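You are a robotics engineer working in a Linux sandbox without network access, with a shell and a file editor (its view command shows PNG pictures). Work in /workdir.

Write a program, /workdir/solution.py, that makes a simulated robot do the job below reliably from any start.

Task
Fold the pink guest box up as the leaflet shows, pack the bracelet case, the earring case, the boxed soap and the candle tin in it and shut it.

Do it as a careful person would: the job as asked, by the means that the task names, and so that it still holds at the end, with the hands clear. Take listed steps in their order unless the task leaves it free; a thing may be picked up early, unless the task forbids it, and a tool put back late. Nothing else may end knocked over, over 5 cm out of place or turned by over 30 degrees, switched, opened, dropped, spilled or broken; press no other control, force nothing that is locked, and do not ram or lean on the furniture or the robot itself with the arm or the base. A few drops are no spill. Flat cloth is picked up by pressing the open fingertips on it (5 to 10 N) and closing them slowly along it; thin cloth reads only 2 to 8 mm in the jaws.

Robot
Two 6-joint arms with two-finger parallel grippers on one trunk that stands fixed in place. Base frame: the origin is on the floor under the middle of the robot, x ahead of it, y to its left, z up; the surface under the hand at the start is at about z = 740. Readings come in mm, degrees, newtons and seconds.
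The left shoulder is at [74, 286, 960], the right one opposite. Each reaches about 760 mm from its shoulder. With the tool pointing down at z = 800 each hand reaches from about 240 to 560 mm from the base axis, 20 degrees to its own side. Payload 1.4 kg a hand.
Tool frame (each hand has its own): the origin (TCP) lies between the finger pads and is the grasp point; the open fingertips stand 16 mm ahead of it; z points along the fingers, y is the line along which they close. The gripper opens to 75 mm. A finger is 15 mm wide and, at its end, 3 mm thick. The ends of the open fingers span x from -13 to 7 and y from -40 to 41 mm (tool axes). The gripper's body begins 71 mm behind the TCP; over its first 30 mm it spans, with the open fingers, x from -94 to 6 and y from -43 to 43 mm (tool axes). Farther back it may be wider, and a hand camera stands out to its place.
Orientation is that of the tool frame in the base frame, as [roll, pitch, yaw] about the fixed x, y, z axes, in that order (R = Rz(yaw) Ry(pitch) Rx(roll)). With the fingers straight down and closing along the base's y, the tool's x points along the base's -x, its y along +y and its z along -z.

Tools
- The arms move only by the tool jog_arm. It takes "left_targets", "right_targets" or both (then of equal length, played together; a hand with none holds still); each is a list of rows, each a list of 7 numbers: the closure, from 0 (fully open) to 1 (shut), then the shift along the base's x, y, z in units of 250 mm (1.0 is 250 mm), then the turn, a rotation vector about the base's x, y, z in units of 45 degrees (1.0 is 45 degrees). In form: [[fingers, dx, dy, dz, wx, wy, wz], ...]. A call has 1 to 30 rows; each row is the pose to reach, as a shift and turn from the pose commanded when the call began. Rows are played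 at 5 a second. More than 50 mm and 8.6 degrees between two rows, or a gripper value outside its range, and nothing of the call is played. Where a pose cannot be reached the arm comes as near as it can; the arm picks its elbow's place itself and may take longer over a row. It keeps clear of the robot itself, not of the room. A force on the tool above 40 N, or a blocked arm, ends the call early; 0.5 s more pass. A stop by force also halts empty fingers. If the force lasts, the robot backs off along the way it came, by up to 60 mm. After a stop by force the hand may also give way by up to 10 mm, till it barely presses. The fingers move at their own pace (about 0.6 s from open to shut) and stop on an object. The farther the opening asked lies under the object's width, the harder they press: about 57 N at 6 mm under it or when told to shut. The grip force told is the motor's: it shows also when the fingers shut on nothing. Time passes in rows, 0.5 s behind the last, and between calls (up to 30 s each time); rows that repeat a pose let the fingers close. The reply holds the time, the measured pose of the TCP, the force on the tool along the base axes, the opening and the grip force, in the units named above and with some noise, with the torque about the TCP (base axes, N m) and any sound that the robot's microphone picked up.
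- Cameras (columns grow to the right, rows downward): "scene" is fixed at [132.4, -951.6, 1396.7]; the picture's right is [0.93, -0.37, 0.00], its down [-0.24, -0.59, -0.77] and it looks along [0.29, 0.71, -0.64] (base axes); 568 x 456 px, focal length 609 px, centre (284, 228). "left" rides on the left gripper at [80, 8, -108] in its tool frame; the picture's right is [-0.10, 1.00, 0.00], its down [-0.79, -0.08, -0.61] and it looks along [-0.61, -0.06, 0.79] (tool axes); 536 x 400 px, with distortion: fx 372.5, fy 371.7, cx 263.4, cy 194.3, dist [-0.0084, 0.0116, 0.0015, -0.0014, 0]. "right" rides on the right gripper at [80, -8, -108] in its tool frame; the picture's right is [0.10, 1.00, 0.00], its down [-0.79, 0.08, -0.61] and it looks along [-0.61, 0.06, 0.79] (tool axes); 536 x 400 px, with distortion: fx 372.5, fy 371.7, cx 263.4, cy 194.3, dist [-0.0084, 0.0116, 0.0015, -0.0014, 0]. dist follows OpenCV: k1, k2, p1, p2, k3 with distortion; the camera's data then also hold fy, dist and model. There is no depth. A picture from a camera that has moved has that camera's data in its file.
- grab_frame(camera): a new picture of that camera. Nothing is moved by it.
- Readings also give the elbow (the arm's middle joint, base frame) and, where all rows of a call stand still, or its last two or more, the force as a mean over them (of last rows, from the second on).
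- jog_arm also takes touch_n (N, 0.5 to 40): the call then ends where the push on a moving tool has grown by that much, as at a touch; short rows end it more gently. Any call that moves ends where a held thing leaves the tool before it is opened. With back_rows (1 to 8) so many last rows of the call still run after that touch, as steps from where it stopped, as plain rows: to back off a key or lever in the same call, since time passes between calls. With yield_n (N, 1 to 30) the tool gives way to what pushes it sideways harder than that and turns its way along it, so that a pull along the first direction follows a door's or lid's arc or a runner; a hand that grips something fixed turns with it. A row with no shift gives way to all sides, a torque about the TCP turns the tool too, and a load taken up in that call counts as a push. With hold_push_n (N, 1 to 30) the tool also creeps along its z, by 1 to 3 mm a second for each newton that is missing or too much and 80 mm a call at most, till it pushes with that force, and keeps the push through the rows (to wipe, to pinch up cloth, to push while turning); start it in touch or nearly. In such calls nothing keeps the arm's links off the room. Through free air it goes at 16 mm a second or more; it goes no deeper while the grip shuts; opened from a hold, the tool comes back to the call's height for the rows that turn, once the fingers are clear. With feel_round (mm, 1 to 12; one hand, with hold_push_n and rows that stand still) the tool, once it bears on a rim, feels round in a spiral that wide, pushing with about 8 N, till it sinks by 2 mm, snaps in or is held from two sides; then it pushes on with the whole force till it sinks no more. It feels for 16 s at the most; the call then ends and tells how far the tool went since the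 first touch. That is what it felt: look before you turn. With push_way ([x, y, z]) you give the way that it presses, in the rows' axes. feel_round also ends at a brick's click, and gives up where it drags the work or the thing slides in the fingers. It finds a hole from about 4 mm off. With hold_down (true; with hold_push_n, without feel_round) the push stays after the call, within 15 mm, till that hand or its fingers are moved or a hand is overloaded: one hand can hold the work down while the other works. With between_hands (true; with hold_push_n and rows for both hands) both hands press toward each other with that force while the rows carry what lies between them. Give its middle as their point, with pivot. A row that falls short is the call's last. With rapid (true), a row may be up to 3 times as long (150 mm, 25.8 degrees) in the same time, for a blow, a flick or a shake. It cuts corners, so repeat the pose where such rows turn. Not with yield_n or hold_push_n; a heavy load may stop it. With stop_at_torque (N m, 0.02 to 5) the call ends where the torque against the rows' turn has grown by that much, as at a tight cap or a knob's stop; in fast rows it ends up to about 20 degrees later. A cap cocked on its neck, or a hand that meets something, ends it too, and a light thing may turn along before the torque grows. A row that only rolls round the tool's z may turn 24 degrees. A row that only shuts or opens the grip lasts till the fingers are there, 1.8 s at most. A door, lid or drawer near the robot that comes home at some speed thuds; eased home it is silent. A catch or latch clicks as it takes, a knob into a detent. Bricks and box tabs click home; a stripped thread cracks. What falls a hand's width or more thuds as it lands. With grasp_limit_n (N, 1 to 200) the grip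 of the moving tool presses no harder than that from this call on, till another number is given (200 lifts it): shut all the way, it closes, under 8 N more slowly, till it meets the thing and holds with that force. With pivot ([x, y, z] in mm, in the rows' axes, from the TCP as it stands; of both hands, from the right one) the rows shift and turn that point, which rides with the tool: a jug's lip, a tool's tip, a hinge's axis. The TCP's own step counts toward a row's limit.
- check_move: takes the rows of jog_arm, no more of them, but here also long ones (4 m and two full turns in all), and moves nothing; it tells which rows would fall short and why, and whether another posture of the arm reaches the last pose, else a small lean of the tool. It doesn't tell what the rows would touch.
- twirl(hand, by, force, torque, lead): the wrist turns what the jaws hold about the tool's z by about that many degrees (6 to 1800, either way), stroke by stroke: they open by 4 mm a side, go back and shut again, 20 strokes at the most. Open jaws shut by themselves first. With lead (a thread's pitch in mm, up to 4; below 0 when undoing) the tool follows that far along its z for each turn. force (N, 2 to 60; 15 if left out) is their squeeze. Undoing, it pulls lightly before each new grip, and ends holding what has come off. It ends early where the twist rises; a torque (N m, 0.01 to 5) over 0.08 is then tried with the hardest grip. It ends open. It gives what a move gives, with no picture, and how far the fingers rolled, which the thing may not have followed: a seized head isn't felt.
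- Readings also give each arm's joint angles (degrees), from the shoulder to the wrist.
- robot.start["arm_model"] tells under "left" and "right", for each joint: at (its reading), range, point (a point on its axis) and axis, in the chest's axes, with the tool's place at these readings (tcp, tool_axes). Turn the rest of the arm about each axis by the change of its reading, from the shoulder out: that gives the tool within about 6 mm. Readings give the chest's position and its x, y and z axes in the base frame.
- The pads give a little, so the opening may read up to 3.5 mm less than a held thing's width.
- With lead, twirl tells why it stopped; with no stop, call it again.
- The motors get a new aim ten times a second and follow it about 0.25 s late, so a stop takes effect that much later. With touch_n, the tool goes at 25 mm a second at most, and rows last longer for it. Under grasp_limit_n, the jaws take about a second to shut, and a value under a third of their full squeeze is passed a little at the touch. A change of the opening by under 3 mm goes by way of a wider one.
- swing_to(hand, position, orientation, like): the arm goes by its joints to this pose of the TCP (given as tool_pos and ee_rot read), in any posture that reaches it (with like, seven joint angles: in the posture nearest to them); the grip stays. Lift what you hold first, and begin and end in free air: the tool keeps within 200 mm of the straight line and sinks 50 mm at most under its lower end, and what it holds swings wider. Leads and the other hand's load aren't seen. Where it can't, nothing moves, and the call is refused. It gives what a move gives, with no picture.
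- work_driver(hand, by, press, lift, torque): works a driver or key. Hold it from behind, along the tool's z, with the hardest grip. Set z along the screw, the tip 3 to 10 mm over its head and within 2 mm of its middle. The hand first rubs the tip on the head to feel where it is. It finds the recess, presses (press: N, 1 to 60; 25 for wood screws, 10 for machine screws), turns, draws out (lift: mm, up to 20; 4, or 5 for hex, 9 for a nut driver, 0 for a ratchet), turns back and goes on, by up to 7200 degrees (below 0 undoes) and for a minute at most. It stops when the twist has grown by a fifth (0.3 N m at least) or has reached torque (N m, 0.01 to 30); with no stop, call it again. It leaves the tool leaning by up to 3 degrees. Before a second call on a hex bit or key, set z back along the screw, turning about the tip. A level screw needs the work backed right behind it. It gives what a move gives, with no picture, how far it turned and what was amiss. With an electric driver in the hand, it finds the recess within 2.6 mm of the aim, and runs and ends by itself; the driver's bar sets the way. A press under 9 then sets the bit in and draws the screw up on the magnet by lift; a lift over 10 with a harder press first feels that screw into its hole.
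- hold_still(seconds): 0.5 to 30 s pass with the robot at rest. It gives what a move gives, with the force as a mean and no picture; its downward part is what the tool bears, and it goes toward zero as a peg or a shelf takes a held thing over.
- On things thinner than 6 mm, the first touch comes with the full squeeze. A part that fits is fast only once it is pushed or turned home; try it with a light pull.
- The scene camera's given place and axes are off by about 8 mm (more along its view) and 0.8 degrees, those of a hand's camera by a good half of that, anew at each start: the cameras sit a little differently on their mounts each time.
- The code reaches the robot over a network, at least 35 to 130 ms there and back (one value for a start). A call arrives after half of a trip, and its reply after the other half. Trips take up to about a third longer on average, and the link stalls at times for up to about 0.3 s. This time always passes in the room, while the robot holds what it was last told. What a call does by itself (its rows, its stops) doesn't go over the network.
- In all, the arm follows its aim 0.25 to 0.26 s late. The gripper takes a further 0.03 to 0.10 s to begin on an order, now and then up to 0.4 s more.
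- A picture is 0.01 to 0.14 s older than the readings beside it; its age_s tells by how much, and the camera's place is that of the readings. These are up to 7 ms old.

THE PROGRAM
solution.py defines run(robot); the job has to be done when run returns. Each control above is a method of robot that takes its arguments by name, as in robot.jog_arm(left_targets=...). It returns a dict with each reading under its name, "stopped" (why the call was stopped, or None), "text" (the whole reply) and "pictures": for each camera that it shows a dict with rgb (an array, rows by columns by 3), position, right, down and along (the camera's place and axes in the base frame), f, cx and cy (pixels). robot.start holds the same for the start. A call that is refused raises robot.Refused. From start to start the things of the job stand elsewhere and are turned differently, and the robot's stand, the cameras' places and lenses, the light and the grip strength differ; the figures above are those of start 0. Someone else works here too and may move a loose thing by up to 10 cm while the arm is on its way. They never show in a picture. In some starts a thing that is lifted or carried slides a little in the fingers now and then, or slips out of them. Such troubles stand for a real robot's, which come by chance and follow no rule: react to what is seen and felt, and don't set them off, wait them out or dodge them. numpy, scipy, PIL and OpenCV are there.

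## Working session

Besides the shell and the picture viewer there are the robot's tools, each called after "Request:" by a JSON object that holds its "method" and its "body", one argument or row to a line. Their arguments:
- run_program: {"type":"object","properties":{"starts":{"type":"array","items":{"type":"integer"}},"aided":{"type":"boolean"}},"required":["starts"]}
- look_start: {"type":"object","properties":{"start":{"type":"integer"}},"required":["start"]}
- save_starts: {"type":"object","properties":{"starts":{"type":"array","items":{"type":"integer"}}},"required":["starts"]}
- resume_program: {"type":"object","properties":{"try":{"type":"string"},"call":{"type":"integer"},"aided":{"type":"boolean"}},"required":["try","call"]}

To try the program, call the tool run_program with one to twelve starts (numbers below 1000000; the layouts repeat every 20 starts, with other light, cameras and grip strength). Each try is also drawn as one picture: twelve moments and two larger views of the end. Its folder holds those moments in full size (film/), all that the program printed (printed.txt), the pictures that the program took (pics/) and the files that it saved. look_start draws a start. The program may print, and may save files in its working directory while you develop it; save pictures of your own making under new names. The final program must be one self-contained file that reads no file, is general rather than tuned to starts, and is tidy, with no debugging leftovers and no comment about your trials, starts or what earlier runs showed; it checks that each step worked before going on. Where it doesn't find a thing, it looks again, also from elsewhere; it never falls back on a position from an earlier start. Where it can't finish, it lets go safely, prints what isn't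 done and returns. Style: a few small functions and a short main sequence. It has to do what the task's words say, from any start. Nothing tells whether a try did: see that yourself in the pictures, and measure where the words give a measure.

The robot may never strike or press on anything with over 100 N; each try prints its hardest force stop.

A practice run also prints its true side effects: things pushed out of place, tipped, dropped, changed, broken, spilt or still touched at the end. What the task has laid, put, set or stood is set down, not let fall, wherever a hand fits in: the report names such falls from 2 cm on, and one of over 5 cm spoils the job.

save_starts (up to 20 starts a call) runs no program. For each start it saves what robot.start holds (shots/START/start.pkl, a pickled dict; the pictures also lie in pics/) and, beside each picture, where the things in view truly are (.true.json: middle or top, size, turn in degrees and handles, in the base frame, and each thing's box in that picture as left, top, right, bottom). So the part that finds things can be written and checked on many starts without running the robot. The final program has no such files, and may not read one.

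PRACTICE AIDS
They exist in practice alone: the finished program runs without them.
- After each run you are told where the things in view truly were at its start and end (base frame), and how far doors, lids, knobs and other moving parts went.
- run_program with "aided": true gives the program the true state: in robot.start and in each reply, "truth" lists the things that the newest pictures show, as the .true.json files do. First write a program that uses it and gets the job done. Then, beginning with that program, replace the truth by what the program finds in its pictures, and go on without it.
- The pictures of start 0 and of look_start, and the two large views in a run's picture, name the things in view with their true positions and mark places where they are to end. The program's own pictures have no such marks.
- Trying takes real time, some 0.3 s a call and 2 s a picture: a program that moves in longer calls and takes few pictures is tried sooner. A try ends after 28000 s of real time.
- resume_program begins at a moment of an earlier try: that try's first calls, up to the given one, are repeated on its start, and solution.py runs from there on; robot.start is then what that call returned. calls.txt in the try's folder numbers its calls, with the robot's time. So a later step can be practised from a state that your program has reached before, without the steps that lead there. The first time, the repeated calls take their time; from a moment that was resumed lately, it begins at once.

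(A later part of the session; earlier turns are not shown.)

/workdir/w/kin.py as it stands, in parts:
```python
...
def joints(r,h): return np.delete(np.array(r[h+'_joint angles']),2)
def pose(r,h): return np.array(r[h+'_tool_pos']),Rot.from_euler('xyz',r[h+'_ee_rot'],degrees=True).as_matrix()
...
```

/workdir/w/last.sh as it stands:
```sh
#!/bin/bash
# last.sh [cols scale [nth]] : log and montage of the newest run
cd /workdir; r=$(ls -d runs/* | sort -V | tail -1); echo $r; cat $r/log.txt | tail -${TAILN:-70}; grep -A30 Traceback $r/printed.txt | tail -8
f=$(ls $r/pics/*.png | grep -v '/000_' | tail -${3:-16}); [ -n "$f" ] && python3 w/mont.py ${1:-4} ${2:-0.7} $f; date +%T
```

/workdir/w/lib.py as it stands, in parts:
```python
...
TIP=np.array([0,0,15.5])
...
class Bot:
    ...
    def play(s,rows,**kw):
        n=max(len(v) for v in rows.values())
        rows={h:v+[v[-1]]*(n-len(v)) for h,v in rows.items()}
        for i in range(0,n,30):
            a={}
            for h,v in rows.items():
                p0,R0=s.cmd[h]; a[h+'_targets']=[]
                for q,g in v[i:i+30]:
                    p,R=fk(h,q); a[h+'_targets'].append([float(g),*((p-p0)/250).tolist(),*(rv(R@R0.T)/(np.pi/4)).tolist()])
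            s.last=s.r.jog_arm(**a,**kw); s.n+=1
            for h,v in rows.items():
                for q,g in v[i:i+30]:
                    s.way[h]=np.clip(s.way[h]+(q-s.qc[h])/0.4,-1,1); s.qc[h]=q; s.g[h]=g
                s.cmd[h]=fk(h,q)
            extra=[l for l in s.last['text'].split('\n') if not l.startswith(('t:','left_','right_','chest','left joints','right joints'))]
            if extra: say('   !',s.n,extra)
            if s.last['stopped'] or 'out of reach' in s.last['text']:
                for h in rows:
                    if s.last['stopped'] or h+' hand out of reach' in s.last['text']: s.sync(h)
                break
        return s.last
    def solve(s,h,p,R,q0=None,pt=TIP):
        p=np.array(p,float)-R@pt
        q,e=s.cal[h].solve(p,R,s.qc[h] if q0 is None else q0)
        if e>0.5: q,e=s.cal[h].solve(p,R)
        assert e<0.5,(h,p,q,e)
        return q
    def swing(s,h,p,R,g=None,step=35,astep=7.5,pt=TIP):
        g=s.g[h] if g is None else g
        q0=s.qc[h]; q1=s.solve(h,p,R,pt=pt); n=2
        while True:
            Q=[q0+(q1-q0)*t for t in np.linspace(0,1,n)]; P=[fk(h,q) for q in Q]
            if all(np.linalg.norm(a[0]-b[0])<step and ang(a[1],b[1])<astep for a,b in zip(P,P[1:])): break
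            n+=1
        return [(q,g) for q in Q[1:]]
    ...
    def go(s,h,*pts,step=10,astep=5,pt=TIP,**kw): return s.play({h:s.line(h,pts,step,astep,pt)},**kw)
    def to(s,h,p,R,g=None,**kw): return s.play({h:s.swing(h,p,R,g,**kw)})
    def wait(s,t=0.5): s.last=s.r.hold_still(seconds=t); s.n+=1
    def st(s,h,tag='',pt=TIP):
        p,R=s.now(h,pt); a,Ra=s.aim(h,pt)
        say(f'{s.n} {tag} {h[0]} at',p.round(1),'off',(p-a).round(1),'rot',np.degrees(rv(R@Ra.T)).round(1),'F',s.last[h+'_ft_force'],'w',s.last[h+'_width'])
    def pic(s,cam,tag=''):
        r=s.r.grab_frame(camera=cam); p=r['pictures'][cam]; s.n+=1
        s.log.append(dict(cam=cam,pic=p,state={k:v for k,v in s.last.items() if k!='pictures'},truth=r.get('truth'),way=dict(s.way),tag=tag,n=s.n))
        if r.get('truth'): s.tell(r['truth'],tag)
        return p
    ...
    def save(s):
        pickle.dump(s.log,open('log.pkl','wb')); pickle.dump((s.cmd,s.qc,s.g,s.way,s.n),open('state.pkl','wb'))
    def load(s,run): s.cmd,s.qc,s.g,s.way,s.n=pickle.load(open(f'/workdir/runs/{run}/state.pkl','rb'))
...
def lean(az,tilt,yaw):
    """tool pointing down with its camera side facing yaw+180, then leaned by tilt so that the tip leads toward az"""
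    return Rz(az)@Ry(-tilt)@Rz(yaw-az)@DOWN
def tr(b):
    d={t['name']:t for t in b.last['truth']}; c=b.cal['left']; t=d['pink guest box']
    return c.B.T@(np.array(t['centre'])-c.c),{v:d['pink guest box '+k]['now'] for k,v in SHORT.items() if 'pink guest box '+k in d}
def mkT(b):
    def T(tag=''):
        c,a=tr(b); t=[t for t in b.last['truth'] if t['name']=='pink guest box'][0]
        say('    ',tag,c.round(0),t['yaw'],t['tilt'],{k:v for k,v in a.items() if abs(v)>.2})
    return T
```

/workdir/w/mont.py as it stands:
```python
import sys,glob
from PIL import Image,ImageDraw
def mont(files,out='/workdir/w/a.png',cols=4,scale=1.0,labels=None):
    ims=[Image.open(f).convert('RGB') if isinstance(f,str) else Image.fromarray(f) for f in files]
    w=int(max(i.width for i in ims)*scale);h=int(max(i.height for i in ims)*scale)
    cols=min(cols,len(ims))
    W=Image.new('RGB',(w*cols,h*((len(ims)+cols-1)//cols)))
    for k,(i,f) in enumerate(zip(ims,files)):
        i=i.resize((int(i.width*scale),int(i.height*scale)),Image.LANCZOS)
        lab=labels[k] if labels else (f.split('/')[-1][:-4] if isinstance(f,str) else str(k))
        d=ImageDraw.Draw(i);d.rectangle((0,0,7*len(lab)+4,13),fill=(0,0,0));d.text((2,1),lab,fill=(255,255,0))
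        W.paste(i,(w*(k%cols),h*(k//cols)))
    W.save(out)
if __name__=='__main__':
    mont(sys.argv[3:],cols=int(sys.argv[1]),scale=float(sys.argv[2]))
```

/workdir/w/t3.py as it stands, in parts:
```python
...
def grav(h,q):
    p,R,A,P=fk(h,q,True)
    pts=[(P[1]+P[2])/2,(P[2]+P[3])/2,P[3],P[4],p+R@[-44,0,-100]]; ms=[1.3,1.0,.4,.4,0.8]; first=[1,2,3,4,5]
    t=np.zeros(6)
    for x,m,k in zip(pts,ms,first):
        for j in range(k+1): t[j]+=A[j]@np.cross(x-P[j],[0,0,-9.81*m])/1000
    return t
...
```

```bash
cd /workdir; python3 - <<'E'
import re
s=open('w/lib.py').read()
s=s.replace("s.qc={}\n","s.qc={}; s.hist=[]\n",1)
s=s.replace("            extra=[l for l","            s.hist.append((dict(s.qc),{k:v for k,v in s.last.items() if k!='pictures'}))\n            extra=[l for l")
s=s.replace("pickle.dump(s.log,open('log.pkl','wb'));","pickle.dump(s.log,open('log.pkl','wb')); pickle.dump(s.hist,open('hist.pkl','wb'));")
open('w/lib.py','w').write(s)
E
cat > solution.py <<'E'
import sys; sys.path.insert(0,'/workdir/w')
from lib import *
def run(robot):
    C=pickle.load(open('/workdir/w/C.pkl','rb')); b=Bot(robot,{h:C['003_start6',h] for h in SIGN}); T=mkT(b)
    def r(x,z,step=4,y=-20): b.go('right',([x,y,z],),step=step); b.st('right',(x,z)); T()
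    try:
        RL=lean(-90,38,-90); RR=Ry(-7)@lean(90,30,90)
        b.to('left',[-10,10,40],RL,1)
        b.to('right',[-146,-20,40],RR,1)
        b.go('left',([-10,10,-3],),([-10,24,-28],),step=9); b.st('left')
        r(-147,-8,8); r(-117,-8)
        for z in (0,6,12,18,24): r(-117,z,2)
        b.st('left')
        r(-112,30); r(-105,35); r(-130,25); r(-150,10); b.wait(3); T()
        b.pic('scene')
    finally: b.save()
E
```

```text
(no output)
```

Request:
{"method": "run_program", "body": {
  "starts": [6],
  "aided": true
}}

```text
start 6: the program ran to its end; ended at 31 s after 16 calls; force stops 0; side effects: guest box is still touched; picture: runs/012_start6/film.png
truly, at the start (base frame, mm): pink guest box middle [448.0, -28.0, 750.0], turned 179.0 degrees; bracelet case middle [542.0, 348.0, 760.0], turned -179.0 degrees; pink guest box inside top [448.0, -30.0, 752.0], turned 179.0 degrees; earring case middle [311.0, 179.0, 762.0], turned -176.0 degrees; boxed soap middle [405.0, 372.0, 760.0], turned 118.0 degrees; candle tin middle [414.0, -431.0, 762.0], turned -20.0 degrees; pink guest box right front ear middle [338.0, 92.0, 750.0], turned to -0.0 degrees (shut 90.0, open 0.0); pink guest box lid flap middle [441.0, -368.0, 750.0], turned to 0.0 degrees (shut 90.0, open 0.0); pink guest box inner wall middle [452.0, 149.0, 750.0], turned to 0.0 degrees (shut 90.0, open 0.0); pink guest box wall top middle [451.0, 120.0, 750.0], turned to -0.0 degrees (shut 90.0, open 0.0); pink guest box right lid wing middle [340.0, -261.0, 750.0], turned to 0.0 degrees (shut 90.0, open 0.0); pink guest box front wall middle [451.0, 90.0, 750.0], turned to -0.0 degrees (shut 90.0, open 0.0); pink guest box right side middle [335.0,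 -26.0, 750.0], turned to 0.0 degrees (shut 90.0, open 0.0); pink guest box lid middle [443.0, -259.0, 750.0], turned to 0.0 degrees (shut 90.0, open 0.0); packing board middle [448.0, -50.0, 744.0], turned -91.0 degrees; pink guest box left front ear middle [564.0, 87.0, 750.0], turned to -0.0 degrees (shut 90.0, open 0.0)
truly, at the end (base frame, mm): pink guest box middle [450.0, -29.0, 750.0], turned 179.0 degrees; bracelet case middle [543.0, 348.0, 760.0], turned -179.0 degrees; pink guest box inside top [450.0, -30.0, 752.0], turned 179.0 degrees; earring case middle [311.0, 179.0, 762.0], turned -176.0 degrees; boxed soap middle [405.0, 372.0, 760.0], turned 118.0 degrees; candle tin middle [414.0, -431.0, 762.0], turned -20.0 degrees; packing board middle [448.0, -50.0, 744.0], turned -91.0 degrees; pink guest box right side middle [337.0, -27.0, 751.0], turned to 1.3 degrees (shut 90.0, open 0.0); pink guest box front wall middle [452.0, 90.0, 750.0], turned to 0.0 degrees (shut 90.0, open 0.0); pink guest box right back ear middle [335.0, -144.0, 751.0], turned to 0.1 degrees (shut 90.0, open 0.0); pink guest box left side middle [563.0, -31.0, 750.0], turned to 0.0 degrees (shut 90.0, open 0.0); pink guest box wall top middle [452.0, 119.0, 750.0], turned to -0.0 degrees (shut 90.0, open 0.0); pink guest box back wall middle [448.0, -147.0, 750.0], turned to 0.0 degrees (shut 90.0, open 0.0); pink guest box right front ear middle [339.0, 91.0, 751.0], turned to 0.0 degrees (shut 90.0, open 0.0); pink guest box left front ear middle [565.0, 87.0, 751.0], turned to 0.0 degrees (shut 90.0, open 0.0); pink guest box inner wall middle [453.0, 149.0, 750.0], turned to -0.0 degrees (shut 90.0, open 0.0)
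truly, parts that move: pink guest box right front ear turns from 90 (shut) to 0 (open) degrees: -0 at the start, -0 to 0.1 on the way, 0 at the end; pink guest box lid flap turns from 90 (shut) to 0 (open) degrees: 0 at the start, 0 to 0 on the way, 0 at the end; pink guest box inner wall turns from 90 (shut) to 0 (open) degrees: 0 at the start, 0 to 0 on the way, -0 at the end; pink guest box wall top turns from 90 (shut) to 0 (open) degrees: -0 at the start, -0 to -0 on the way, -0 at the end; pink guest box right lid wing turns from 90 (shut) to 0 (open) degrees: 0 at the start, 0 to 0 on the way, 0 at the end; pink guest box front wall turns from 90 (shut) to 0 (open) degrees: -0 at the start, -0 to -0 on the way, 0 at the end; pink guest box right side turns from 90 (shut) to 0 (open) degrees: 0 at the start, 0 to 1.3 on the way, 1.3 at the end; pink guest box lid turns from 90 (shut) to 0 (open) degrees: 0 at the start, 0 to 0 on the way, 0 at the end
```

```bash
cd /workdir; w/last.sh | cut -c1-200
```

```text
runs/012_start6
3  l at [-7.8 11.5  0.7] off [  2.2 -12.5  28.6] rot [-3.3  0.1 -0.4] F [-1.3, 1.8, 10.0] w 0.0
4 (-147, -8) r at [-144.6  -19.1   -1.1] off [2.5 1.  6.9] rot [ 0.6 -0.4 -0.3] F [-0.7, -2.0, 7.7] w 0.0
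      [ 0.  0. -2.] 179.0 0 {}
5 (-117, -8) r at [-139.5  -19.    -1.4] off [-22.5   1.    6.6] rot [0.6 4.7 0.6] F [-6.7, -3.5, 10.1] w 0.0
      [ 0.  0. -2.] 179.0 0 {}
6 (-117, 0) r at [-139.2  -19.1   -1.1] off [-22.2   0.9  -1.1] rot [0.6 4.7 0.6] F [-5.4, -1.7, 2.2] w 0.0
      [ 1.  0. -2.] 179.0 0 {}
7 (-117, 6) r at [-139.1  -19.3   -0.9] off [-22.    0.7  -6.8] rot [0.4 4.7 0.9] F [-3.6, -0.1, -1.3] w 0.0
      [ 1.  0. -2.] 179.0 0 {}
8 (-117, 12) r at [-131.4  -23.6    4.5] off [-14.3  -3.5  -7.5] rot [-0.6  2.9  0.2] F [-1.9, 0.6, -1.7] w 0.0
      [ 2.  0. -2.] 179.0 0 {'Sn': 1.3}
9 (-117, 18) r at [-120.8  -20.3   15.1] off [-3.8 -0.3 -2.9] rot [0.  0.7 0.1] F [-0.8, -0.4, -0.9] w 0.0
      [ 2. -1. -2.] 179.0 0 {'Sn': 1.3}
10 (-117, 24) r at [-119.8  -19.8   20.1] off [-2.8  0.2 -3.9] rot [-0.1  0.7  0.2] F [0.6, 0.0, -1.6] w 0.0
      [ 2. -1. -2.] 179.0 0 {'Sn': 1.3}
10  l at [-7.  10.9  0.9] off [  2.9 -13.1  28.9] rot [-3.4 -0.2 -0.4] F [-2.0, 2.1, 9.1] w 0.0
11 (-112, 30) r at [-115.1  -20.    26.5] off [-3.1  0.  -3.5] rot [-0.2  0.5  0.1] F [-0.6, 0.0, -1.9] w 0.0
      [ 2. -1. -2.] 179.0 0 {'Sn': 1.3}
12 (-105, 35) r at [-107.   -19.4   32.8] off [-2.   0.6 -2.2] rot [-0.1  0.1 -0. ] F [-0.8, 0.2, 0.0] w 0.0
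      [ 2. -1. -2.] 179.0 0 {'Sn': 1.3}
13 (-130, 25) r at [-129.8  -21.    24. ] off [ 0.3 -1.  -1. ] rot [-0.1  0.4  0.1] F [2.3, 1.0, -0.7] w 0.0
      [ 2. -1. -2.] 179.0 0 {'Sn': 1.3}
14 (-150, 10) r at [-148.   -20.5   11.7] off [ 2.  -0.5  1.7] rot [ 0.3 -0.   0.1] F [2.2, 0.3, 2.8] w 0.0
      [ 2. -1. -2.] 179.0 0 {'Sn': 1.3}
      [ 2. -1. -2.] 179.0 0 {'Sn': 1.3}
16  TRUE box [ 2. -1. -2.] yaw 179.0 tilt 0 Sn=1.3 Sf=0.0 Efn=0.0 Eff=0.0 Ebn=0.1 F=0.0 T=-0.0 I=-0.0 B=0.0
16:52:20
```

```bash
cd /workdir; cat > solution.py <<'E'
import sys; sys.path.insert(0,'/workdir/w')
from lib import *
def run(robot):
    C=pickle.load(open('/workdir/w/C.pkl','rb')); b=Bot(robot,{h:C['003_start6',h] for h in SIGN}); T=mkT(b)
    def l(y,z,t=None,step=4,x=-106): b.go('left',([x,y,z],None if t is None else lean(-90,t,0)),step=step); b.st('left',(round(y),round(z))); T()
    def arc(a,r): return 88+r*np.cos(np.radians(a)),-2+r*np.sin(np.radians(a))
    try:
        b.play({'left':b.swing('left',[-106,156,60],lean(-90,9,0),1),'right':b.swing('right',[-100,-70,40],lean(70,38,70),1)})
        b.go('right',([-100,-70,-3],),([-104,-82,-28],),step=9); b.st('right')
        l(156,-8,step=8); l(128,-8)
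        l(128,4); l(*arc(20,42),15); l(*arc(35,42),25);  l(*arc(45,40),30)
        l(150,25); 
        for a in (70,90,110,130):
            l(*arc(a,38),step=8); b.wait(1); T(); l(150,30,step=15)
        b.wait(5); T(); b.wait(15); T()
        b.pic('left')
    finally: b.save()
E
```

```text
(no output)
```

Request:
{"method": "run_program", "body": {
  "starts": [6],
  "aided": true
}}

```text
start 6: the program ran to its end; ended at 62 s after 24 calls; force stops 0; side effects: guest box right side is still touched; picture: runs/013_start6/film.png
truly, at the start (base frame, mm): pink guest box middle [448.0, -28.0, 750.0], turned 179.0 degrees; bracelet case middle [542.0, 348.0, 760.0], turned -179.0 degrees; pink guest box inside top [448.0, -30.0, 752.0], turned 179.0 degrees; earring case middle [311.0, 179.0, 762.0], turned -176.0 degrees; boxed soap middle [405.0, 372.0, 760.0], turned 118.0 degrees; candle tin middle [414.0, -431.0, 762.0], turned -20.0 degrees; pink guest box right front ear middle [338.0, 92.0, 750.0], turned to -0.0 degrees (shut 90.0, open 0.0); pink guest box lid flap middle [441.0, -368.0, 750.0], turned to 0.0 degrees (shut 90.0, open 0.0); pink guest box inner wall middle [452.0, 149.0, 750.0], turned to 0.0 degrees (shut 90.0, open 0.0); pink guest box wall top middle [451.0, 120.0, 750.0], turned to -0.0 degrees (shut 90.0, open 0.0); pink guest box right lid wing middle [340.0, -261.0, 750.0], turned to 0.0 degrees (shut 90.0, open 0.0); pink guest box front wall middle [451.0, 90.0, 750.0], turned to -0.0 degrees (shut 90.0, open 0.0); pink guest box right side middle [335.0, -26.0, 750.0], turned to 0.0 degrees (shut 90.0, open 0.0); pink guest box lid middle [443.0, -259.0, 750.0], turned to 0.0 degrees (shut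 90.0, open 0.0); packing board middle [448.0, -50.0, 744.0], turned -91.0 degrees; pink guest box left front ear middle [564.0, 87.0, 750.0], turned to -0.0 degrees (shut 90.0, open 0.0)
truly, at the end (base frame, mm): pink guest box middle [458.0, -16.0, 750.0], turned 180.0 degrees; bracelet case middle [543.0, 349.0, 760.0], turned -179.0 degrees; pink guest box inside top [458.0, -18.0, 752.0], turned 180.0 degrees; earring case middle [311.0, 180.0, 762.0], turned -176.0 degrees; boxed soap middle [406.0, 373.0, 760.0], turned 118.0 degrees; candle tin middle [414.0, -430.0, 762.0], turned -20.0 degrees; pink guest box right back ear middle [344.0, -133.0, 751.0], turned to 1.8 degrees (shut 90.0, open 0.0); pink guest box right front ear middle [345.0, 102.0, 750.0], turned to -0.0 degrees (shut 90.0, open 0.0); pink guest box right side middle [344.0, -15.0, 750.0], turned to 0.0 degrees (shut 90.0, open 0.0); packing board middle [448.0, -49.0, 744.0], turned -91.0 degrees; pink guest box back wall middle [457.0, -134.0, 751.0], turned to 0.1 degrees (shut 90.0, open 0.0); pink guest box wall top middle [458.0, 132.0, 751.0], turned to -0.0 degrees (shut 90.0, open 0.0); pink guest box front wall middle [458.0, 102.0, 751.0], turned to -0.0 degrees (shut 90.0, open 0.0); pink guest box inner wall middle [458.0, 162.0, 751.0], turned to -0.0 degrees (shut 90.0, open 0.0); pink guest box right lid wing middle [354.0, -250.0, 751.0], turned to 0.0 degrees (shut 90.0, open 0.0); pink guest box lid middle [457.0, -247.0, 751.0], turned to -0.1 degrees (shut 90.0, open 0.0)
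truly, parts that move: pink guest box right front ear turns from 90 (shut) to 0 (open) degrees: -0 at the start, -0.1 to 8.7 on the way, -0 at the end; pink guest box lid flap turns from 90 (shut) to 0 (open) degrees: 0 at the start, 0 to 0 on the way, 0 at the end; pink guest box inner wall turns from 90 (shut) to 0 (open) degrees: 0 at the start, 0 to 0 on the way, -0 at the end; pink guest box wall top turns from 90 (shut) to 0 (open) degrees: -0 at the start, -0 to -0 on the way, -0 at the end; pink guest box right lid wing turns from 90 (shut) to 0 (open) degrees: 0 at the start, 0 to 0 on the way, 0 at the end; pink guest box front wall turns from 90 (shut) to 0 (open) degrees: -0 at the start, -0 to -0 on the way, -0 at the end; pink guest box right side turns from 90 (shut) to 0 (open) degrees: 0 at the start, 0 to 0 on the way, 0 at the end; pink guest box lid turns from 90 (shut) to 0 (open) degrees: 0 at the start, -0.1 to 0 on the way, -0.1 at the end
```

```bash
cd /workdir; w/last.sh | cut -c1-200
```

```text
runs/013_start6
2  r at [-98.9 -70.1   1.6] off [ 5.1 11.9 29.6] rot [ 4.6 -0.7 -0. ] F [-7.7, -10.6, 28.9] w 0.2
3 (156, -8) l at [-105.5  155.5   -4.7] off [ 0.5 -0.5  3.3] rot [ 0.2 -0.2 -0.2] F [-1.4, 0.6, 2.6] w 0.0
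      [ 1.  1. -2.] 179.0 0 {'Ebn': 1.8}
4 (128, -8) l at [-105.6  150.5   -4.4] off [ 0.4 22.5  3.5] rot [ 4. -0.  0.] F [0.2, 6.9, 1.5] w 0.0
      [ 2.  2. -2.] 179.0 0 {'Ebn': 1.9}
5 (128, 4) l at [-105.5  150.8   -3. ] off [ 0.5 22.8 -7. ] rot [4.1 0.1 0. ] F [0.8, 4.9, -2.2] w 0.0
      [ 2.  2. -2.] 179.0 0 {'Efn': 1.0, 'Ebn': 1.9}
6 (127, 12) l at [-106.7  148.9    4.5] off [-0.7 21.4 -7.9] rot [5.4 0.2 0.1] F [0.3, 5.2, -0.6] w 0.0
      [ 2.  2. -2.] 179.0 0 {'Efn': 8.7, 'Ebn': 1.9}
7 (122, 22) l at [-107.3  122.3   20.6] off [-1.3 -0.1 -1.5] rot [ 0.7  0.6 -0.2] F [1.9, -1.6, -1.1] w 0.0
      [ 2.  3. -2.] 179.0 0 {'Ebn': 1.9}
8 (116, 26) l at [-108.1  115.2   23.9] off [-2.1 -1.1 -2.4] rot [ 0.5  0.4 -0.1] F [1.2, -0.8, -0.5] w 0.0
      [ 2.  3. -2.] 179.0 0 {'Ebn': 1.9}
9 (150, 25) l at [-104.7  149.2   23.2] off [ 1.3 -0.8 -1.8] rot [ 0.3  0.1 -0.3] F [0.4, -1.5, -3.3] w 0.0
      [ 3.  4. -2.] 179.0 0 {'Ebn': 1.9}
10 (101, 34) l at [-107.8  103.4   31.6] off [-1.9  2.4 -2.1] rot [-0.   0.3  0.1] F [-0.5, 0.8, 0.0] w 0.0
      [ 3.  4. -2.] 179.0 0 {'Ebn': 1.9}
      [ 4.  5. -2.] 179.0 0 {'Ebn': 1.9}
12 (150, 30) l at [-105.6  149.4   28.7] off [ 0.4 -0.6 -1.3] rot [ 0.3  0.1 -0.3] F [5.7, -2.0, -3.1] w 0.0
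      [ 4.  5. -2.] 179.0 0 {'Ebn': 1.9}
13 (88, 36) l at [-107.5   90.1   37.1] off [-1.5  2.1  1.1] rot [-0.1 -0.   0.2] F [-1.2, 1.3, 1.2] w 0.0
      [ 5.  6. -2.] 179.0 0 {'Ebn': 1.9}
      [ 5.  6. -2.] 179.0 0 {'Ebn': 1.9}
15 (150, 30) l at [-105.   148.    29.1] off [ 1.  -2.  -0.9] rot [ 0.3 -0.2 -0.2] F [2.9, -0.8, -3.1] w 0.0
      [ 5.  7. -2.] 179.0 0 {'Ebn': 1.9}
16 (75, 34) l at [-105.5   76.2   34.7] off [0.5 1.2 1. ] rot [-0.1 -0.   0.1] F [4.4, -0.1, -0.9] w 0.0
      [ 6.  7. -2.] 179.0 0 {'Ebn': 1.9}
      [ 6.  8. -2.] 179.0 0 {'Ebn': 1.9}
18 (150, 30) l at [-105.5  148.2   28.2] off [ 0.5 -1.8 -1.8] rot [0.3 0.2 0. ] F [0.2, -0.5, -0.7] w 0.0
      [ 6.  8. -2.] 179.0 0 {'Ebn': 1.9}
19 (64, 27) l at [-105.5   65.1   28. ] off [0.5 1.6 0.9] rot [-0.3  0.1  0.1] F [0.1, 1.7, 0.5] w 0.0
      [ 7.  9. -2.] 179.0 0 {'Ebn': 1.9}
      [ 7.  9. -2.] 180.0 0 {'Ebn': 1.9}
21 (150, 30) l at [-105.2  148.4   27.4] off [ 0.8 -1.6 -2.6] rot [0.2 0.3 0. ] F [-0.9, -0.8, -0.6] w 0.0
      [ 7.  9. -2.] 180.0 0 {'Ebn': 1.9}
      [ 8. 10. -2.] 180.0 0 {'Ebn': 1.9}
      [10. 12. -2.] 180.0 0 {'Ebn': 1.8}
24  TRUE box [10. 12. -2.] yaw 180.0 tilt 0 Sn=0.0 Efn=-0.0 Ebn=1.8 F=-0.0 T=-0.0 I=-0.0 B=0.1 L=-0.1 Wn=0.0
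16:56:12
```

```bash
cd /workdir; cat > solution.py <<'E'
import sys; sys.path.insert(0,'/workdir/w')
from lib import *
def run(robot):
    C=pickle.load(open('/workdir/w/C.pkl','rb')); b=Bot(robot,{h:C['003_start6',h] for h in SIGN}); T=mkT(b)
    try:
        b.to('right',[150,-80,40],lean(0,22,0),0)
        b.go('right',([150,-80,-5],),step=9); b.st('right')
        b.go('right',([110,-80,-5],),step=4); b.st('right'); T()
        b.go('right',([125,-80,50],),step=12)
        c,_=tr(b); x0=c[0]-86.5
        def r(a,rad,t=25,step=6):
            x=x0-rad*np.cos(np.radians(a)); z=-2+rad*np.sin(np.radians(a))
            b.go('right',([x,-20,z],Ry(-t)@lean(90,25,90)),step=step); b.st('right',(a,rad)); T()
        b.to('right',[x0-70,-20,40],Ry(-25)@lean(90,25,90),1)
        b.to('left',[c[0],10,40],lean(-90,38,-90),1)
        b.go('left',([c[0],10,-3],),([c[0],24,-28],),step=9); b.st('left')
        r(-9,70); r(-13,45); r(0,38); r(15,38); r(30,36); r(45,36); r(10,50)
        for a in (60,90):
            r(a/2,40,10); r(a,36,0); r(a/2,40,10); r(10,50)
        b.pic('scene')
    finally: b.save()
E
```

```text
(no output)
```

Request:
{"method": "run_program", "body": {
  "starts": [6],
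  "aided": true
}}

```text
start 6: the program ran to its end; ended at 42 s after 23 calls; force stops 0; side effects: guest box is still touched; picture: runs/014_start6/film.png
truly, at the start (base frame, mm): pink guest box middle [448.0, -28.0, 750.0], turned 179.0 degrees; bracelet case middle [542.0, 348.0, 760.0], turned -179.0 degrees; pink guest box inside top [448.0, -30.0, 752.0], turned 179.0 degrees; earring case middle [311.0, 179.0, 762.0], turned -176.0 degrees; boxed soap middle [405.0, 372.0, 760.0], turned 118.0 degrees; candle tin middle [414.0, -431.0, 762.0], turned -20.0 degrees; pink guest box right front ear middle [338.0, 92.0, 750.0], turned to -0.0 degrees (shut 90.0, open 0.0); pink guest box lid flap middle [441.0, -368.0, 750.0], turned to 0.0 degrees (shut 90.0, open 0.0); pink guest box inner wall middle [452.0, 149.0, 750.0], turned to 0.0 degrees (shut 90.0, open 0.0); pink guest box wall top middle [451.0, 120.0, 750.0], turned to -0.0 degrees (shut 90.0, open 0.0); pink guest box right lid wing middle [340.0, -261.0, 750.0], turned to 0.0 degrees (shut 90.0, open 0.0); pink guest box front wall middle [451.0, 90.0, 750.0], turned to -0.0 degrees (shut 90.0, open 0.0); pink guest box right side middle [335.0, -26.0, 750.0], turned to 0.0 degrees (shut 90.0, open 0.0); pink guest box lid middle [443.0, -259.0, 750.0], turned to 0.0 degrees (shut 90.0, open 0.0); packing board middle [448.0, -50.0, 744.0], turned -91.0 degrees; pink guest box left front ear middle [564.0, 87.0, 750.0], turned to -0.0 degrees (shut 90.0, open 0.0)
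truly, at the end (base frame, mm): pink guest box middle [428.0, -31.0, 750.0], turned -179.0 degrees; bracelet case middle [543.0, 348.0, 760.0], turned -179.0 degrees; pink guest box inside top [428.0, -33.0, 752.0], turned -179.0 degrees; earring case middle [311.0, 179.0, 762.0], turned -176.0 degrees; boxed soap middle [405.0, 372.0, 760.0], turned 118.0 degrees; candle tin middle [414.0, -431.0, 762.0], turned -20.0 degrees; pink guest box right side middle [315.0, -33.0, 751.0], turned to 0.6 degrees (shut 90.0, open 0.0); packing board middle [448.0, -50.0, 744.0], turned -91.0 degrees; pink guest box front wall middle [426.0, 87.0, 751.0], turned to 0.0 degrees (shut 90.0, open 0.0); pink guest box right back ear middle [317.0, -151.0, 751.0], turned to 0.0 degrees (shut 90.0, open 0.0); pink guest box left side middle [541.0, -29.0, 751.0], turned to 0.1 degrees (shut 90.0, open 0.0); pink guest box wall top middle [426.0, 117.0, 751.0], turned to -0.0 degrees (shut 90.0, open 0.0); pink guest box right front ear middle [313.0, 84.0, 751.0], turned to 0.0 degrees (shut 90.0, open 0.0); pink guest box back wall middle [430.0, -150.0, 750.0], turned to 0.0 degrees (shut 90.0, open 0.0); pink guest box left front ear middle [539.0, 88.0, 751.0], turned to 0.0 degrees (shut 90.0, open 0.0); pink guest box inner wall middle [425.0, 146.0, 751.0], turned to -0.0 degrees (shut 90.0, open 0.0)
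truly, parts that move: pink guest box right front ear turns from 90 (shut) to 0 (open) degrees: -0 at the start, -0 to -0 on the way, 0 at the end; pink guest box lid flap turns from 90 (shut) to 0 (open) degrees: 0 at the start, 0 to 0 on the way, 0 at the end; pink guest box inner wall turns from 90 (shut) to 0 (open) degrees: 0 at the start, 0 to 0 on the way, -0 at the end; pink guest box wall top turns from 90 (shut) to 0 (open) degrees: -0 at the start, -0 to -0 on the way, -0 at the end; pink guest box right lid wing turns from 90 (shut) to 0 (open) degrees: 0 at the start, 0 to 0 on the way, 0 at the end; pink guest box front wall turns from 90 (shut) to 0 (open) degrees: -0 at the start, -0 to -0 on the way, 0 at the end; pink guest box right side turns from 90 (shut) to 0 (open) degrees: 0 at the start, 0 to 5.1 on the way, 0.6 at the end; pink guest box lid turns from 90 (shut) to 0 (open) degrees: 0 at the start, 0 to 0 on the way, 0 at the end
```

```bash
cd /workdir; w/last.sh | cut -c1-200
```

```text
runs/014_start6
2  r at [150.5 -80.   -0. ] off [ 0.5 -0.   5. ] rot [ 0.2 -0.2  0.3] F [-7.6, -3.7, 0.9] w 75.0
3  r at [122.2 -80.   -0.2] off [12.2  0.   4.8] rot [ 0.6 -2.2 -0.4] F [5.2, 1.3, 0.5] w 75.0
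      [-23.  -1.  -1.] 179.0 0 {}
7  l at [-24.2  11.    0.4] off [  1.8 -13.   28.4] rot [-3.4  0.3 -0.2] F [-2.4, 2.5, 11.0] w 0.0
8 (-9, 70) r at [-179.8  -20.2   -9.8] off [ 1.9 -0.1  3.2] rot [ 0.1 -0.2 -0.3] F [-2.0, -1.8, 6.8] w 0.0
      [-26.  -2.  -2.] 179.0 0 {}
9 (-13, 45) r at [-178.8  -20.2  -10.4] off [-22.4  -0.1   1.7] rot [-0.2  3.2  1.5] F [-15.4, -6.4, 20.6] w 0.0
      [-26.  -2.  -2.] 179.0 0 {}
10 (0, 38) r at [-165.8  -23.9   -6.6] off [-15.3  -3.9  -4.6] rot [-0.5  3.3  0.8] F [-2.9, -2.1, 3.8] w 0.0
      [-26.  -2.  -2.] 179.0 0 {}
11 (15, 38) r at [-165.5  -23.7   -4.2] off [-16.2  -3.7 -12. ] rot [-1.   3.5  0.9] F [-1.8, 0.2, -2.5] w 0.0
      [-26.  -2.  -2.] 179.0 0 {'Sn': 2.4}
12 (30, 36) r at [-161.2  -28.4    1.8] off [-17.5  -8.4 -14.2] rot [-1.8  3.9  0.8] F [-1.9, -0.2, -3.6] w 0.0
      [-22.  -3.  -2.] -180.0 0 {'Sn': 5.1}
13 (45, 36) r at [-143.9  -21.2   19.1] off [-5.9 -1.2 -4.3] rot [-0.5  1.6  0.4] F [-0.4, -0.3, -0.3] w 0.0
      [-20.  -3.  -2.] -179.0 0 {'Sn': 0.6}
14 (10, 50) r at [-159.8  -20.3    9.2] off [ 1.9 -0.2  2.5] rot [ 0.1 -0.1  0.1] F [-0.4, -2.8, 3.8] w 0.0
      [-20.  -3.  -2.] -179.0 0 {'Sn': 0.6}
15 (30.0, 40) r at [-147.2  -19.9   19.3] off [0.  0.1 1.3] rot [ 0.3 -0.6 -0.1] F [-3.3, -3.5, 0.5] w 0.0
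      [-20.  -3.  -2.] -179.0 0 {'Sn': 0.6}
16 (60, 36) r at [-131.8  -19.6   30.6] off [-1.3  0.4  1.4] rot [ 0.  -0.2 -0.1] F [-2.2, -1.3, 0.3] w 0.0
      [-20.  -3.  -2.] -179.0 0 {'Sn': 0.6}
17 (30.0, 40) r at [-146.8  -21.9   16.5] off [ 0.4 -1.9 -1.4] rot [-0.2  0.2  0.2] F [2.3, 1.9, -2.6] w 0.0
      [-20.  -3.  -2.] -179.0 0 {'Sn': 0.6}
18 (10, 50) r at [-160.7  -18.9    9. ] off [1.1 1.1 2.3] rot [0.2 0.1 0.1] F [0.8, -0.7, 1.5] w 0.0
      [-20.  -3.  -2.] -179.0 0 {'Sn': 0.6}
19 (45.0, 40) r at [-140.6  -19.    26.7] off [0.2 1.  0.4] rot [-0.1 -0.2  0.1] F [-5.7, -3.0, 1.4] w 0.0
      [-20.  -3.  -2.] -179.0 0 {'Sn': 0.6}
20 (90, 36) r at [-112.2  -19.2   35. ] off [0.4 0.8 1. ] rot [-0.  -0.1 -0.1] F [-4.2, -1.1, -0.3] w 0.0
      [-20.  -3.  -2.] -179.0 0 {'Sn': 0.6}
21 (45.0, 40) r at [-139.7  -21.2   25. ] off [ 1.1 -1.1 -1.3] rot [0.  0.7 0.2] F [-1.8, -1.0, 0.1] w 0.0
      [-20.  -3.  -2.] -179.0 0 {'Sn': 0.6}
22 (10, 50) r at [-158.8  -18.2    8.4] off [3.  1.9 1.8] rot [0.1 0.  0.1] F [2.2, 1.5, -0.7] w 0.0
      [-20.  -3.  -2.] -179.0 0 {'Sn': 0.6}
23  TRUE box [-20.  -3.  -2.] yaw -179.0 tilt 0 Sn=0.6 Sf=0.1 Efn=0.0 Eff=0.0 Ebn=0.0 F=0.0 T=-0.0 I=-0.0 B=0.0
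16:58:47
```

```bash
cd /workdir; cat > w/t9.py <<'E'
import sys,glob; sys.path.insert(0,'/workdir/w')
from lib import *
D=[];Tq=[];G=[]
for f in glob.glob('runs/*/hist.pkl'):
    for qc,r in pickle.load(open(f,'rb')):
        if r['stopped'] or 'out of reach' in r['text']: continue
        for h in SIGN:
            q=ik(h,*pose(r,h),joints(r,h))[0]; p,R,J=jac(h,q)
            tau=J[:3].T@np.array(r[h+'_ft_force'])/1000+J[3:].T@np.array(r[h+'_wrist_torque'])
            D.append(q-qc[h]); Tq.append(tau); G.append(grav(h,q))
D=np.array(D);Tq=np.array(Tq);G=np.array(G)
import cv2
img=np.full((600,900,3),255,np.uint8)
for j in range(6):
    A=np.c_[D[:,j],np.ones(len(D)),G[:,j]]; k=np.linalg.lstsq(A,Tq[:,j],rcond=None)[0]
    print(j+1,k,'Nm/rad',k[0]*57.3,'rms',np.std(A@k-Tq[:,j]),'range',D[:,j].min(),D[:,j].max())
    sx=130/abs(D[:,j]).max(); sy=130/abs(Tq[:,j]).max()
    for d,t in zip(D[:,j],Tq[:,j]): cv2.circle(img,(int(150+300*(j%3)+d*sx),int(150+300*(j//3)-t*sy)),2,(0,0,0),-1)
cv2.imwrite('w/a.png',img)
for qc,r in pickle.load(open('runs/014_start6/hist.pkl','rb'))[6:14]:
    h='right'; q=ik(h,*pose(r,h),joints(r,h))[0]; print(q,q-qc[h],r[h+'_ft_force'],r[h+'_wrist_torque'])
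E
python3 w/t9.py
```

```text
1 [ 1.28 -0.03  0.  ] Nm/rad 73.08592723451511 rms 0.31008877243594213 range -1.3321285581977484 1.843444575859344
2 [ 1.22 -0.1   0.01] Nm/rad 69.98702685017052 rms 0.620029970596141 range -5.2363432552087374 1.0054212275565781
3 [ 1.7 -0.7  0.2] Nm/rad 97.28361843958423 rms 0.7329072260442856 range -1.0076441964173597 1.1976655304278836
4 [0.11 0.   0.21] Nm/rad 6.34611327889311 rms 0.5988798580020945 range -1.6244418837750914 4.294854249762082
5 [ 0.21  0.07 -0.25] Nm/rad 11.874162598824377 rms 0.1406505016564896 range -4.271905535400265 4.869208754074009
6 [0.21 0.   0.  ] Nm/rad 11.858641572253186 rms 0.07380912839225343 range -1.609892930698372 1.778782543352115
[ 59.46   7.54 147.74  -9.47  96.85 -33.42] [-0.08  0.22 -0.51  0.67  0.05 -0.05] [0.5, 1.1, -0.3] [-0.03, 0.01, -0.02]
[ 59.53  20.76 150.54 -26.02  96.96 -33.34] [-0.06 -0.7  -0.08  0.56  0.14 -0.01] [-2.0, -1.8, 6.8] [-0.07, 0.07, -0.04]
[ 56.69  20.22 148.7  -21.75  92.2  -35.5 ] [ 1.84 -2.7   1.2   3.55 -1.96  1.78] [-15.4, -6.4, 20.6] [-0.06, -0.01, -0.12]
[ 54.1   19.78 147.21 -19.58  91.26 -37.19] [ 0.31 -0.88  0.7   2.54 -2.3   0.96] [-2.9, -2.1, 3.8] [0.02, 0.06, -0.03]
[ 54.06  19.25 146.56 -17.93  91.22 -37.37] [ 0.54  1.01  0.53  1.32 -2.18  1.01] [-1.8, 0.2, -2.5] [0.09, 0.08, -0.02]
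[ 52.86  17.69 145.73 -14.66  90.81 -38.41] [ 0.31  0.96  0.8   2.03 -2.04  0.77] [-1.9, -0.2, -3.6] [0.04, 0.11, 0.02]
[ 51.56  15.81 143.59 -13.08  91.31 -39.67] [-0.01  0.28 -0.15  1.26 -0.99  0.31] [-0.4, -0.3, -0.3] [0.0, 0.12, 0.02]
[ 55.48  16.98 147.61 -19.6   94.39 -36.92] [-0.27 -0.51 -0.12  0.45 -0.27 -0.39] [-0.4, -2.8, 3.8] [-0.05, 0.04, 0.09]
```

View /workdir/runs/014_start6/film.png

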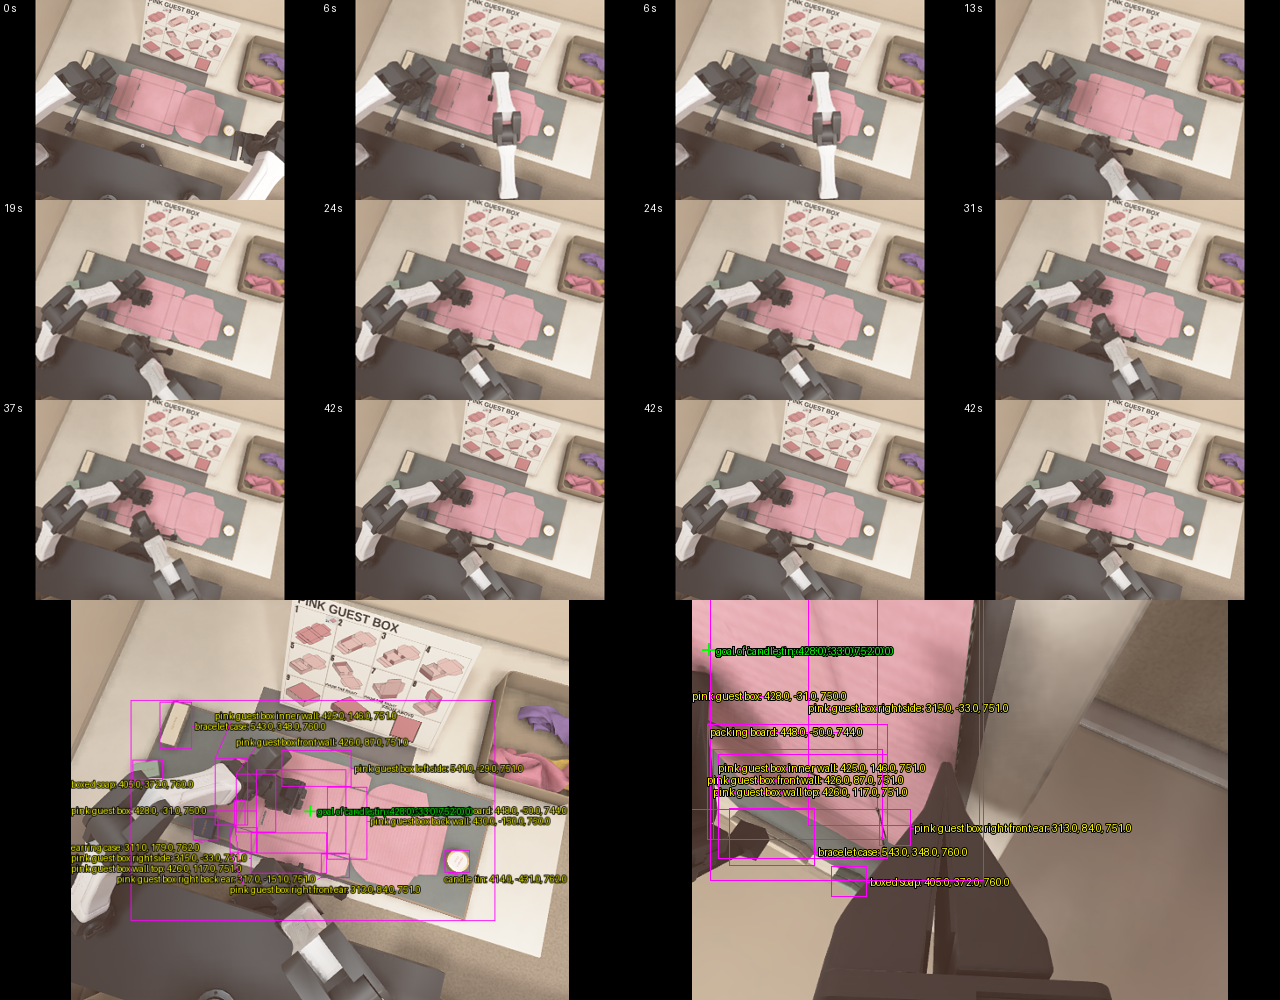

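```bash
cd /workdir; cat >> w/lib.py <<'E'
KJ=np.array([1.35,1.35,1.35,.2,.2,.2])
def pushq(h,q,F,pt=TIP,M=(0,0,0)):
    """joint aim at which the point pt, lying where q puts it, pushes with F (base axes)"""
    p,R,J=jac(h,q); F=np.array(F,float)
    return q+(J[:3].T@F/1000+J[3:].T@(np.cross(R@pt,F)/1000+M))/KJ
E
cat > solution.py <<'E'
import sys; sys.path.insert(0,'/workdir/w')
from lib import *
def run(robot):
    C=pickle.load(open('/workdir/w/C.pkl','rb')); b=Bot(robot,{h:C['003_start6',h] for h in SIGN}); T=mkT(b)
    try:
        b.to('right',[150,-80,40],lean(0,22,0),0)
        b.go('right',([150,-80,-5],),step=9)
        b.go('right',([108,-80,-5],),step=4); T()
        b.go('right',([125,-80,50],),step=12)
        c,_=tr(b); x0=c[0]-86.5
        def row(xi,zi,tau,w,N):
            R=Ry(tau)@lean(0,0,90); s=np.sign(R[0,1]); pt=np.array([0,s*w/2,15.5])
            q=b.solve('right',[xi,0,zi],R,pt=pt)
            return pushq('right',q,[0,0,-N],pt),1-w/75
        def arc(th,d,m=8):
            E=np.array([53*np.cos(np.radians(th))+d,53*np.sin(np.radians(th))-1.5]); L=np.hypot(*E)
            return x0+d,np.degrees(np.arctan2(E[1],E[0])-np.arcsin(m/L)),np.sqrt(L*L-m*m)
        b.to('right',[x0-20,0,40],Ry(-8)@lean(0,0,90),0)
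        b.play({'right':[row(x0+17,z,-8,75,0) for z in (30,20,10,4,0)]+[row(x0+17,0,-8,75,n) for n in (5,10,15)]}); b.st('right'); T()
        rows=[]
        for th,d in ((0,15),(0,14),(8,13),(16,12),(24,11),(32,10),(40,9)):
            xi,tau,w=arc(th,d); rows.append(row(xi,0,tau,w,15))
        b.play({'right':rows}); b.st('right'); T()
        rows=[]
        for th,d in ((48,8),(56,7),(62,6)):
            xi,tau,w=arc(th,d); rows.append(row(xi,0,tau,w,15))
        b.play({'right':rows}); b.st('right'); T(); b.pic('right')
        b.play({'right':[row(x0+5,0,tau,w,12) for tau,w in ((40,46),(33,42),(26,37),(19,30),(12,22),(5,14),(0,8))]}); b.st('right'); T()
        b.play({'right':[row(x0+5+w/4,z,0,w,0) for z,w in ((3,20),(3,40),(3,60),(3,75))]}); b.st('right'); T()
        b.wait(3); T()
        b.pic('right')
    finally: b.save()
E
```

```text
(no output)
```

Request:
{"method": "run_program", "body": {
  "starts": [6],
  "aided": true
}}

```text
start 6: the program crashed; ended at 18 s after 7 calls; force stops 0; side effects: guest box is still touched; guest box right side is still touched; picture: runs/015_start6/film.png
truly, at the start (base frame, mm): pink guest box middle [448.0, -28.0, 750.0], turned 179.0 degrees; bracelet case middle [542.0, 348.0, 760.0], turned -179.0 degrees; pink guest box inside top [448.0, -30.0, 752.0], turned 179.0 degrees; earring case middle [311.0, 179.0, 762.0], turned -176.0 degrees; boxed soap middle [405.0, 372.0, 760.0], turned 118.0 degrees; candle tin middle [414.0, -431.0, 762.0], turned -20.0 degrees; pink guest box right front ear middle [338.0, 92.0, 750.0], turned to -0.0 degrees (shut 90.0, open 0.0); pink guest box lid flap middle [441.0, -368.0, 750.0], turned to 0.0 degrees (shut 90.0, open 0.0);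 pink guest box inner wall middle [452.0, 149.0, 750.0], turned to 0.0 degrees (shut 90.0, open 0.0); pink guest box wall top middle [451.0, 120.0, 750.0], turned to -0.0 degrees (shut 90.0, open 0.0); pink guest box right lid wing middle [340.0, -261.0, 750.0], turned to 0.0 degrees (shut 90.0, open 0.0); pink guest box front wall middle [451.0, 90.0, 750.0], turned to -0.0 degrees (shut 90.0, open 0.0); pink guest box right side middle [335.0, -26.0, 750.0], turned to 0.0 degrees (shut 90.0, open 0.0); pink guest box lid middle [443.0, -259.0, 750.0], turned to 0.0 degrees (shut 90.0, open 0.0); packing board middle [448.0, -50.0, 744.0], turned -91.0 degrees; pink guest box left front ear middle [564.0, 87.0, 750.0], turned to -0.0 degrees (shut 90.0, open 0.0)
truly, at the end (base frame, mm): pink guest box middle [421.0, -28.0, 750.0], turned 179.0 degrees; bracelet case middle [542.0, 348.0, 760.0], turned -179.0 degrees; pink guest box inside top [421.0, -30.0, 752.0], turned 179.0 degrees; earring case middle [311.0, 179.0, 762.0], turned -176.0 degrees; boxed soap middle [405.0, 372.0, 760.0], turned 118.0 degrees; candle tin middle [414.0, -431.0, 762.0], turned -20.0 degrees; pink guest box right side middle [312.0, -26.0, 766.0], turned to 35.0 degrees (shut 90.0, open 0.0); pink guest box right front ear middle [314.0, 91.0, 766.0], turned to 0.0 degrees (shut 90.0, open 0.0); pink guest box right back ear middle [310.0, -144.0, 766.0], turned to 0.1 degrees (shut 90.0, open 0.0); packing board middle [448.0, -50.0, 744.0], turned -91.0 degrees; pink guest box front wall middle [423.0, 90.0, 751.0], turned to 0.1 degrees (shut 90.0, open 0.0); pink guest box back wall middle [419.0, -146.0, 750.0], turned to 0.0 degrees (shut 90.0, open 0.0); pink guest box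 wall top middle [423.0, 120.0, 751.0], turned to -0.0 degrees (shut 90.0, open 0.0); pink guest box inner wall middle [424.0, 149.0, 751.0], turned to -0.0 degrees (shut 90.0, open 0.0); pink guest box left side middle [534.0, -30.0, 751.0], turned to 0.0 degrees (shut 90.0, open 0.0); pink guest box right lid wing middle [314.0, -261.0, 751.0], turned to 0.0 degrees (shut 90.0, open 0.0)
truly, parts that move: pink guest box right front ear turns from 90 (shut) to 0 (open) degrees: -0 at the start, -0 to -0 on the way, 0 at the end; pink guest box lid flap turns from 90 (shut) to 0 (open) degrees: 0 at the start, 0 to 0 on the way, 0 at the end; pink guest box inner wall turns from 90 (shut) to 0 (open) degrees: 0 at the start, 0 to 0 on the way, -0 at the end; pink guest box wall top turns from 90 (shut) to 0 (open) degrees: -0 at the start, -0 to -0 on the way, -0 at the end; pink guest box right lid wing turns from 90 (shut) to 0 (open) degrees: 0 at the start, 0 to 0 on the way, 0 at the end; pink guest box front wall turns from 90 (shut) to 0 (open) degrees: -0 at the start, -0 to 0.1 on the way, 0.1 at the end; pink guest box right side turns from 90 (shut) to 0 (open) degrees: 0 at the start, 0 to 35 on the way, 35 at the end; pink guest box lid turns from 90 (shut) to 0 (open) degrees: 0 at the start, 0 to 0 on the way, -0 at the end
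Traceback (most recent call last):
  File "solution.py", line 26, in run
    xi,tau,w=arc(th,d); rows.append(row(xi,0,tau,w,15))
                                    ~~~^^^^^^^^^^^^^^^
  File "solution.py", line 13, in row
    q=b.solve('right',[xi,0,zi],R,pt=pt)
  File "/workdir/w/lib.py", line 50, in solve
    assert e<0.5,(h,p,q,e)
           ^^^^^
AssertionError: ('right', array([-118.27,    0.  ,   29.9 ]), array([ 39.59,  81.02,  23.62,  87.55,  63.95, -53.85]), 132.58656090859188)
```

```bash
cd /workdir; w/last.sh | cut -c1-200
```

```text
runs/015_start6
      [-25.  -1.  -1.] 179.0 0 {}
   ! 5 ['right hand out of reach, approached as far as the arm can: row 13 (row 13: the arm would meet the other arm; short by 4.0 mm and 1.0 degrees)']
6  r at [-140.1   -0.1   -8. ] off [27.7 18.2 30.6] rot [ 2.6 -7.2  0.5] F [-0.5, 0.3, 13.9] w 75.0
      [-28.  -1.  -2.] 179.0 0 {'Sn': 0.3}
7  r at [-132.5    0.9    9.4] off [-6.1 -0.3 39.8] rot [-1.3  0.5 -1. ] F [-6.6, -4.7, 13.9] w 59.3
      [-27.  -1.  -2.] 179.0 0 {'Sn': 35.0}
    xi,tau,w=arc(th,d); rows.append(row(xi,0,tau,w,15))
                                    ~~~^^^^^^^^^^^^^^^
  File "solution.py", line 13, in row
    q=b.solve('right',[xi,0,zi],R,pt=pt)
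  File "/workdir/w/lib.py", line 50, in solve
    assert e<0.5,(h,p,q,e)
           ^^^^^
AssertionError: ('right', array([-118.27,    0.  ,   29.9 ]), array([ 39.59,  81.02,  23.62,  87.55,  63.95, -53.85]), 132.58656090859188)
17:02:45
```

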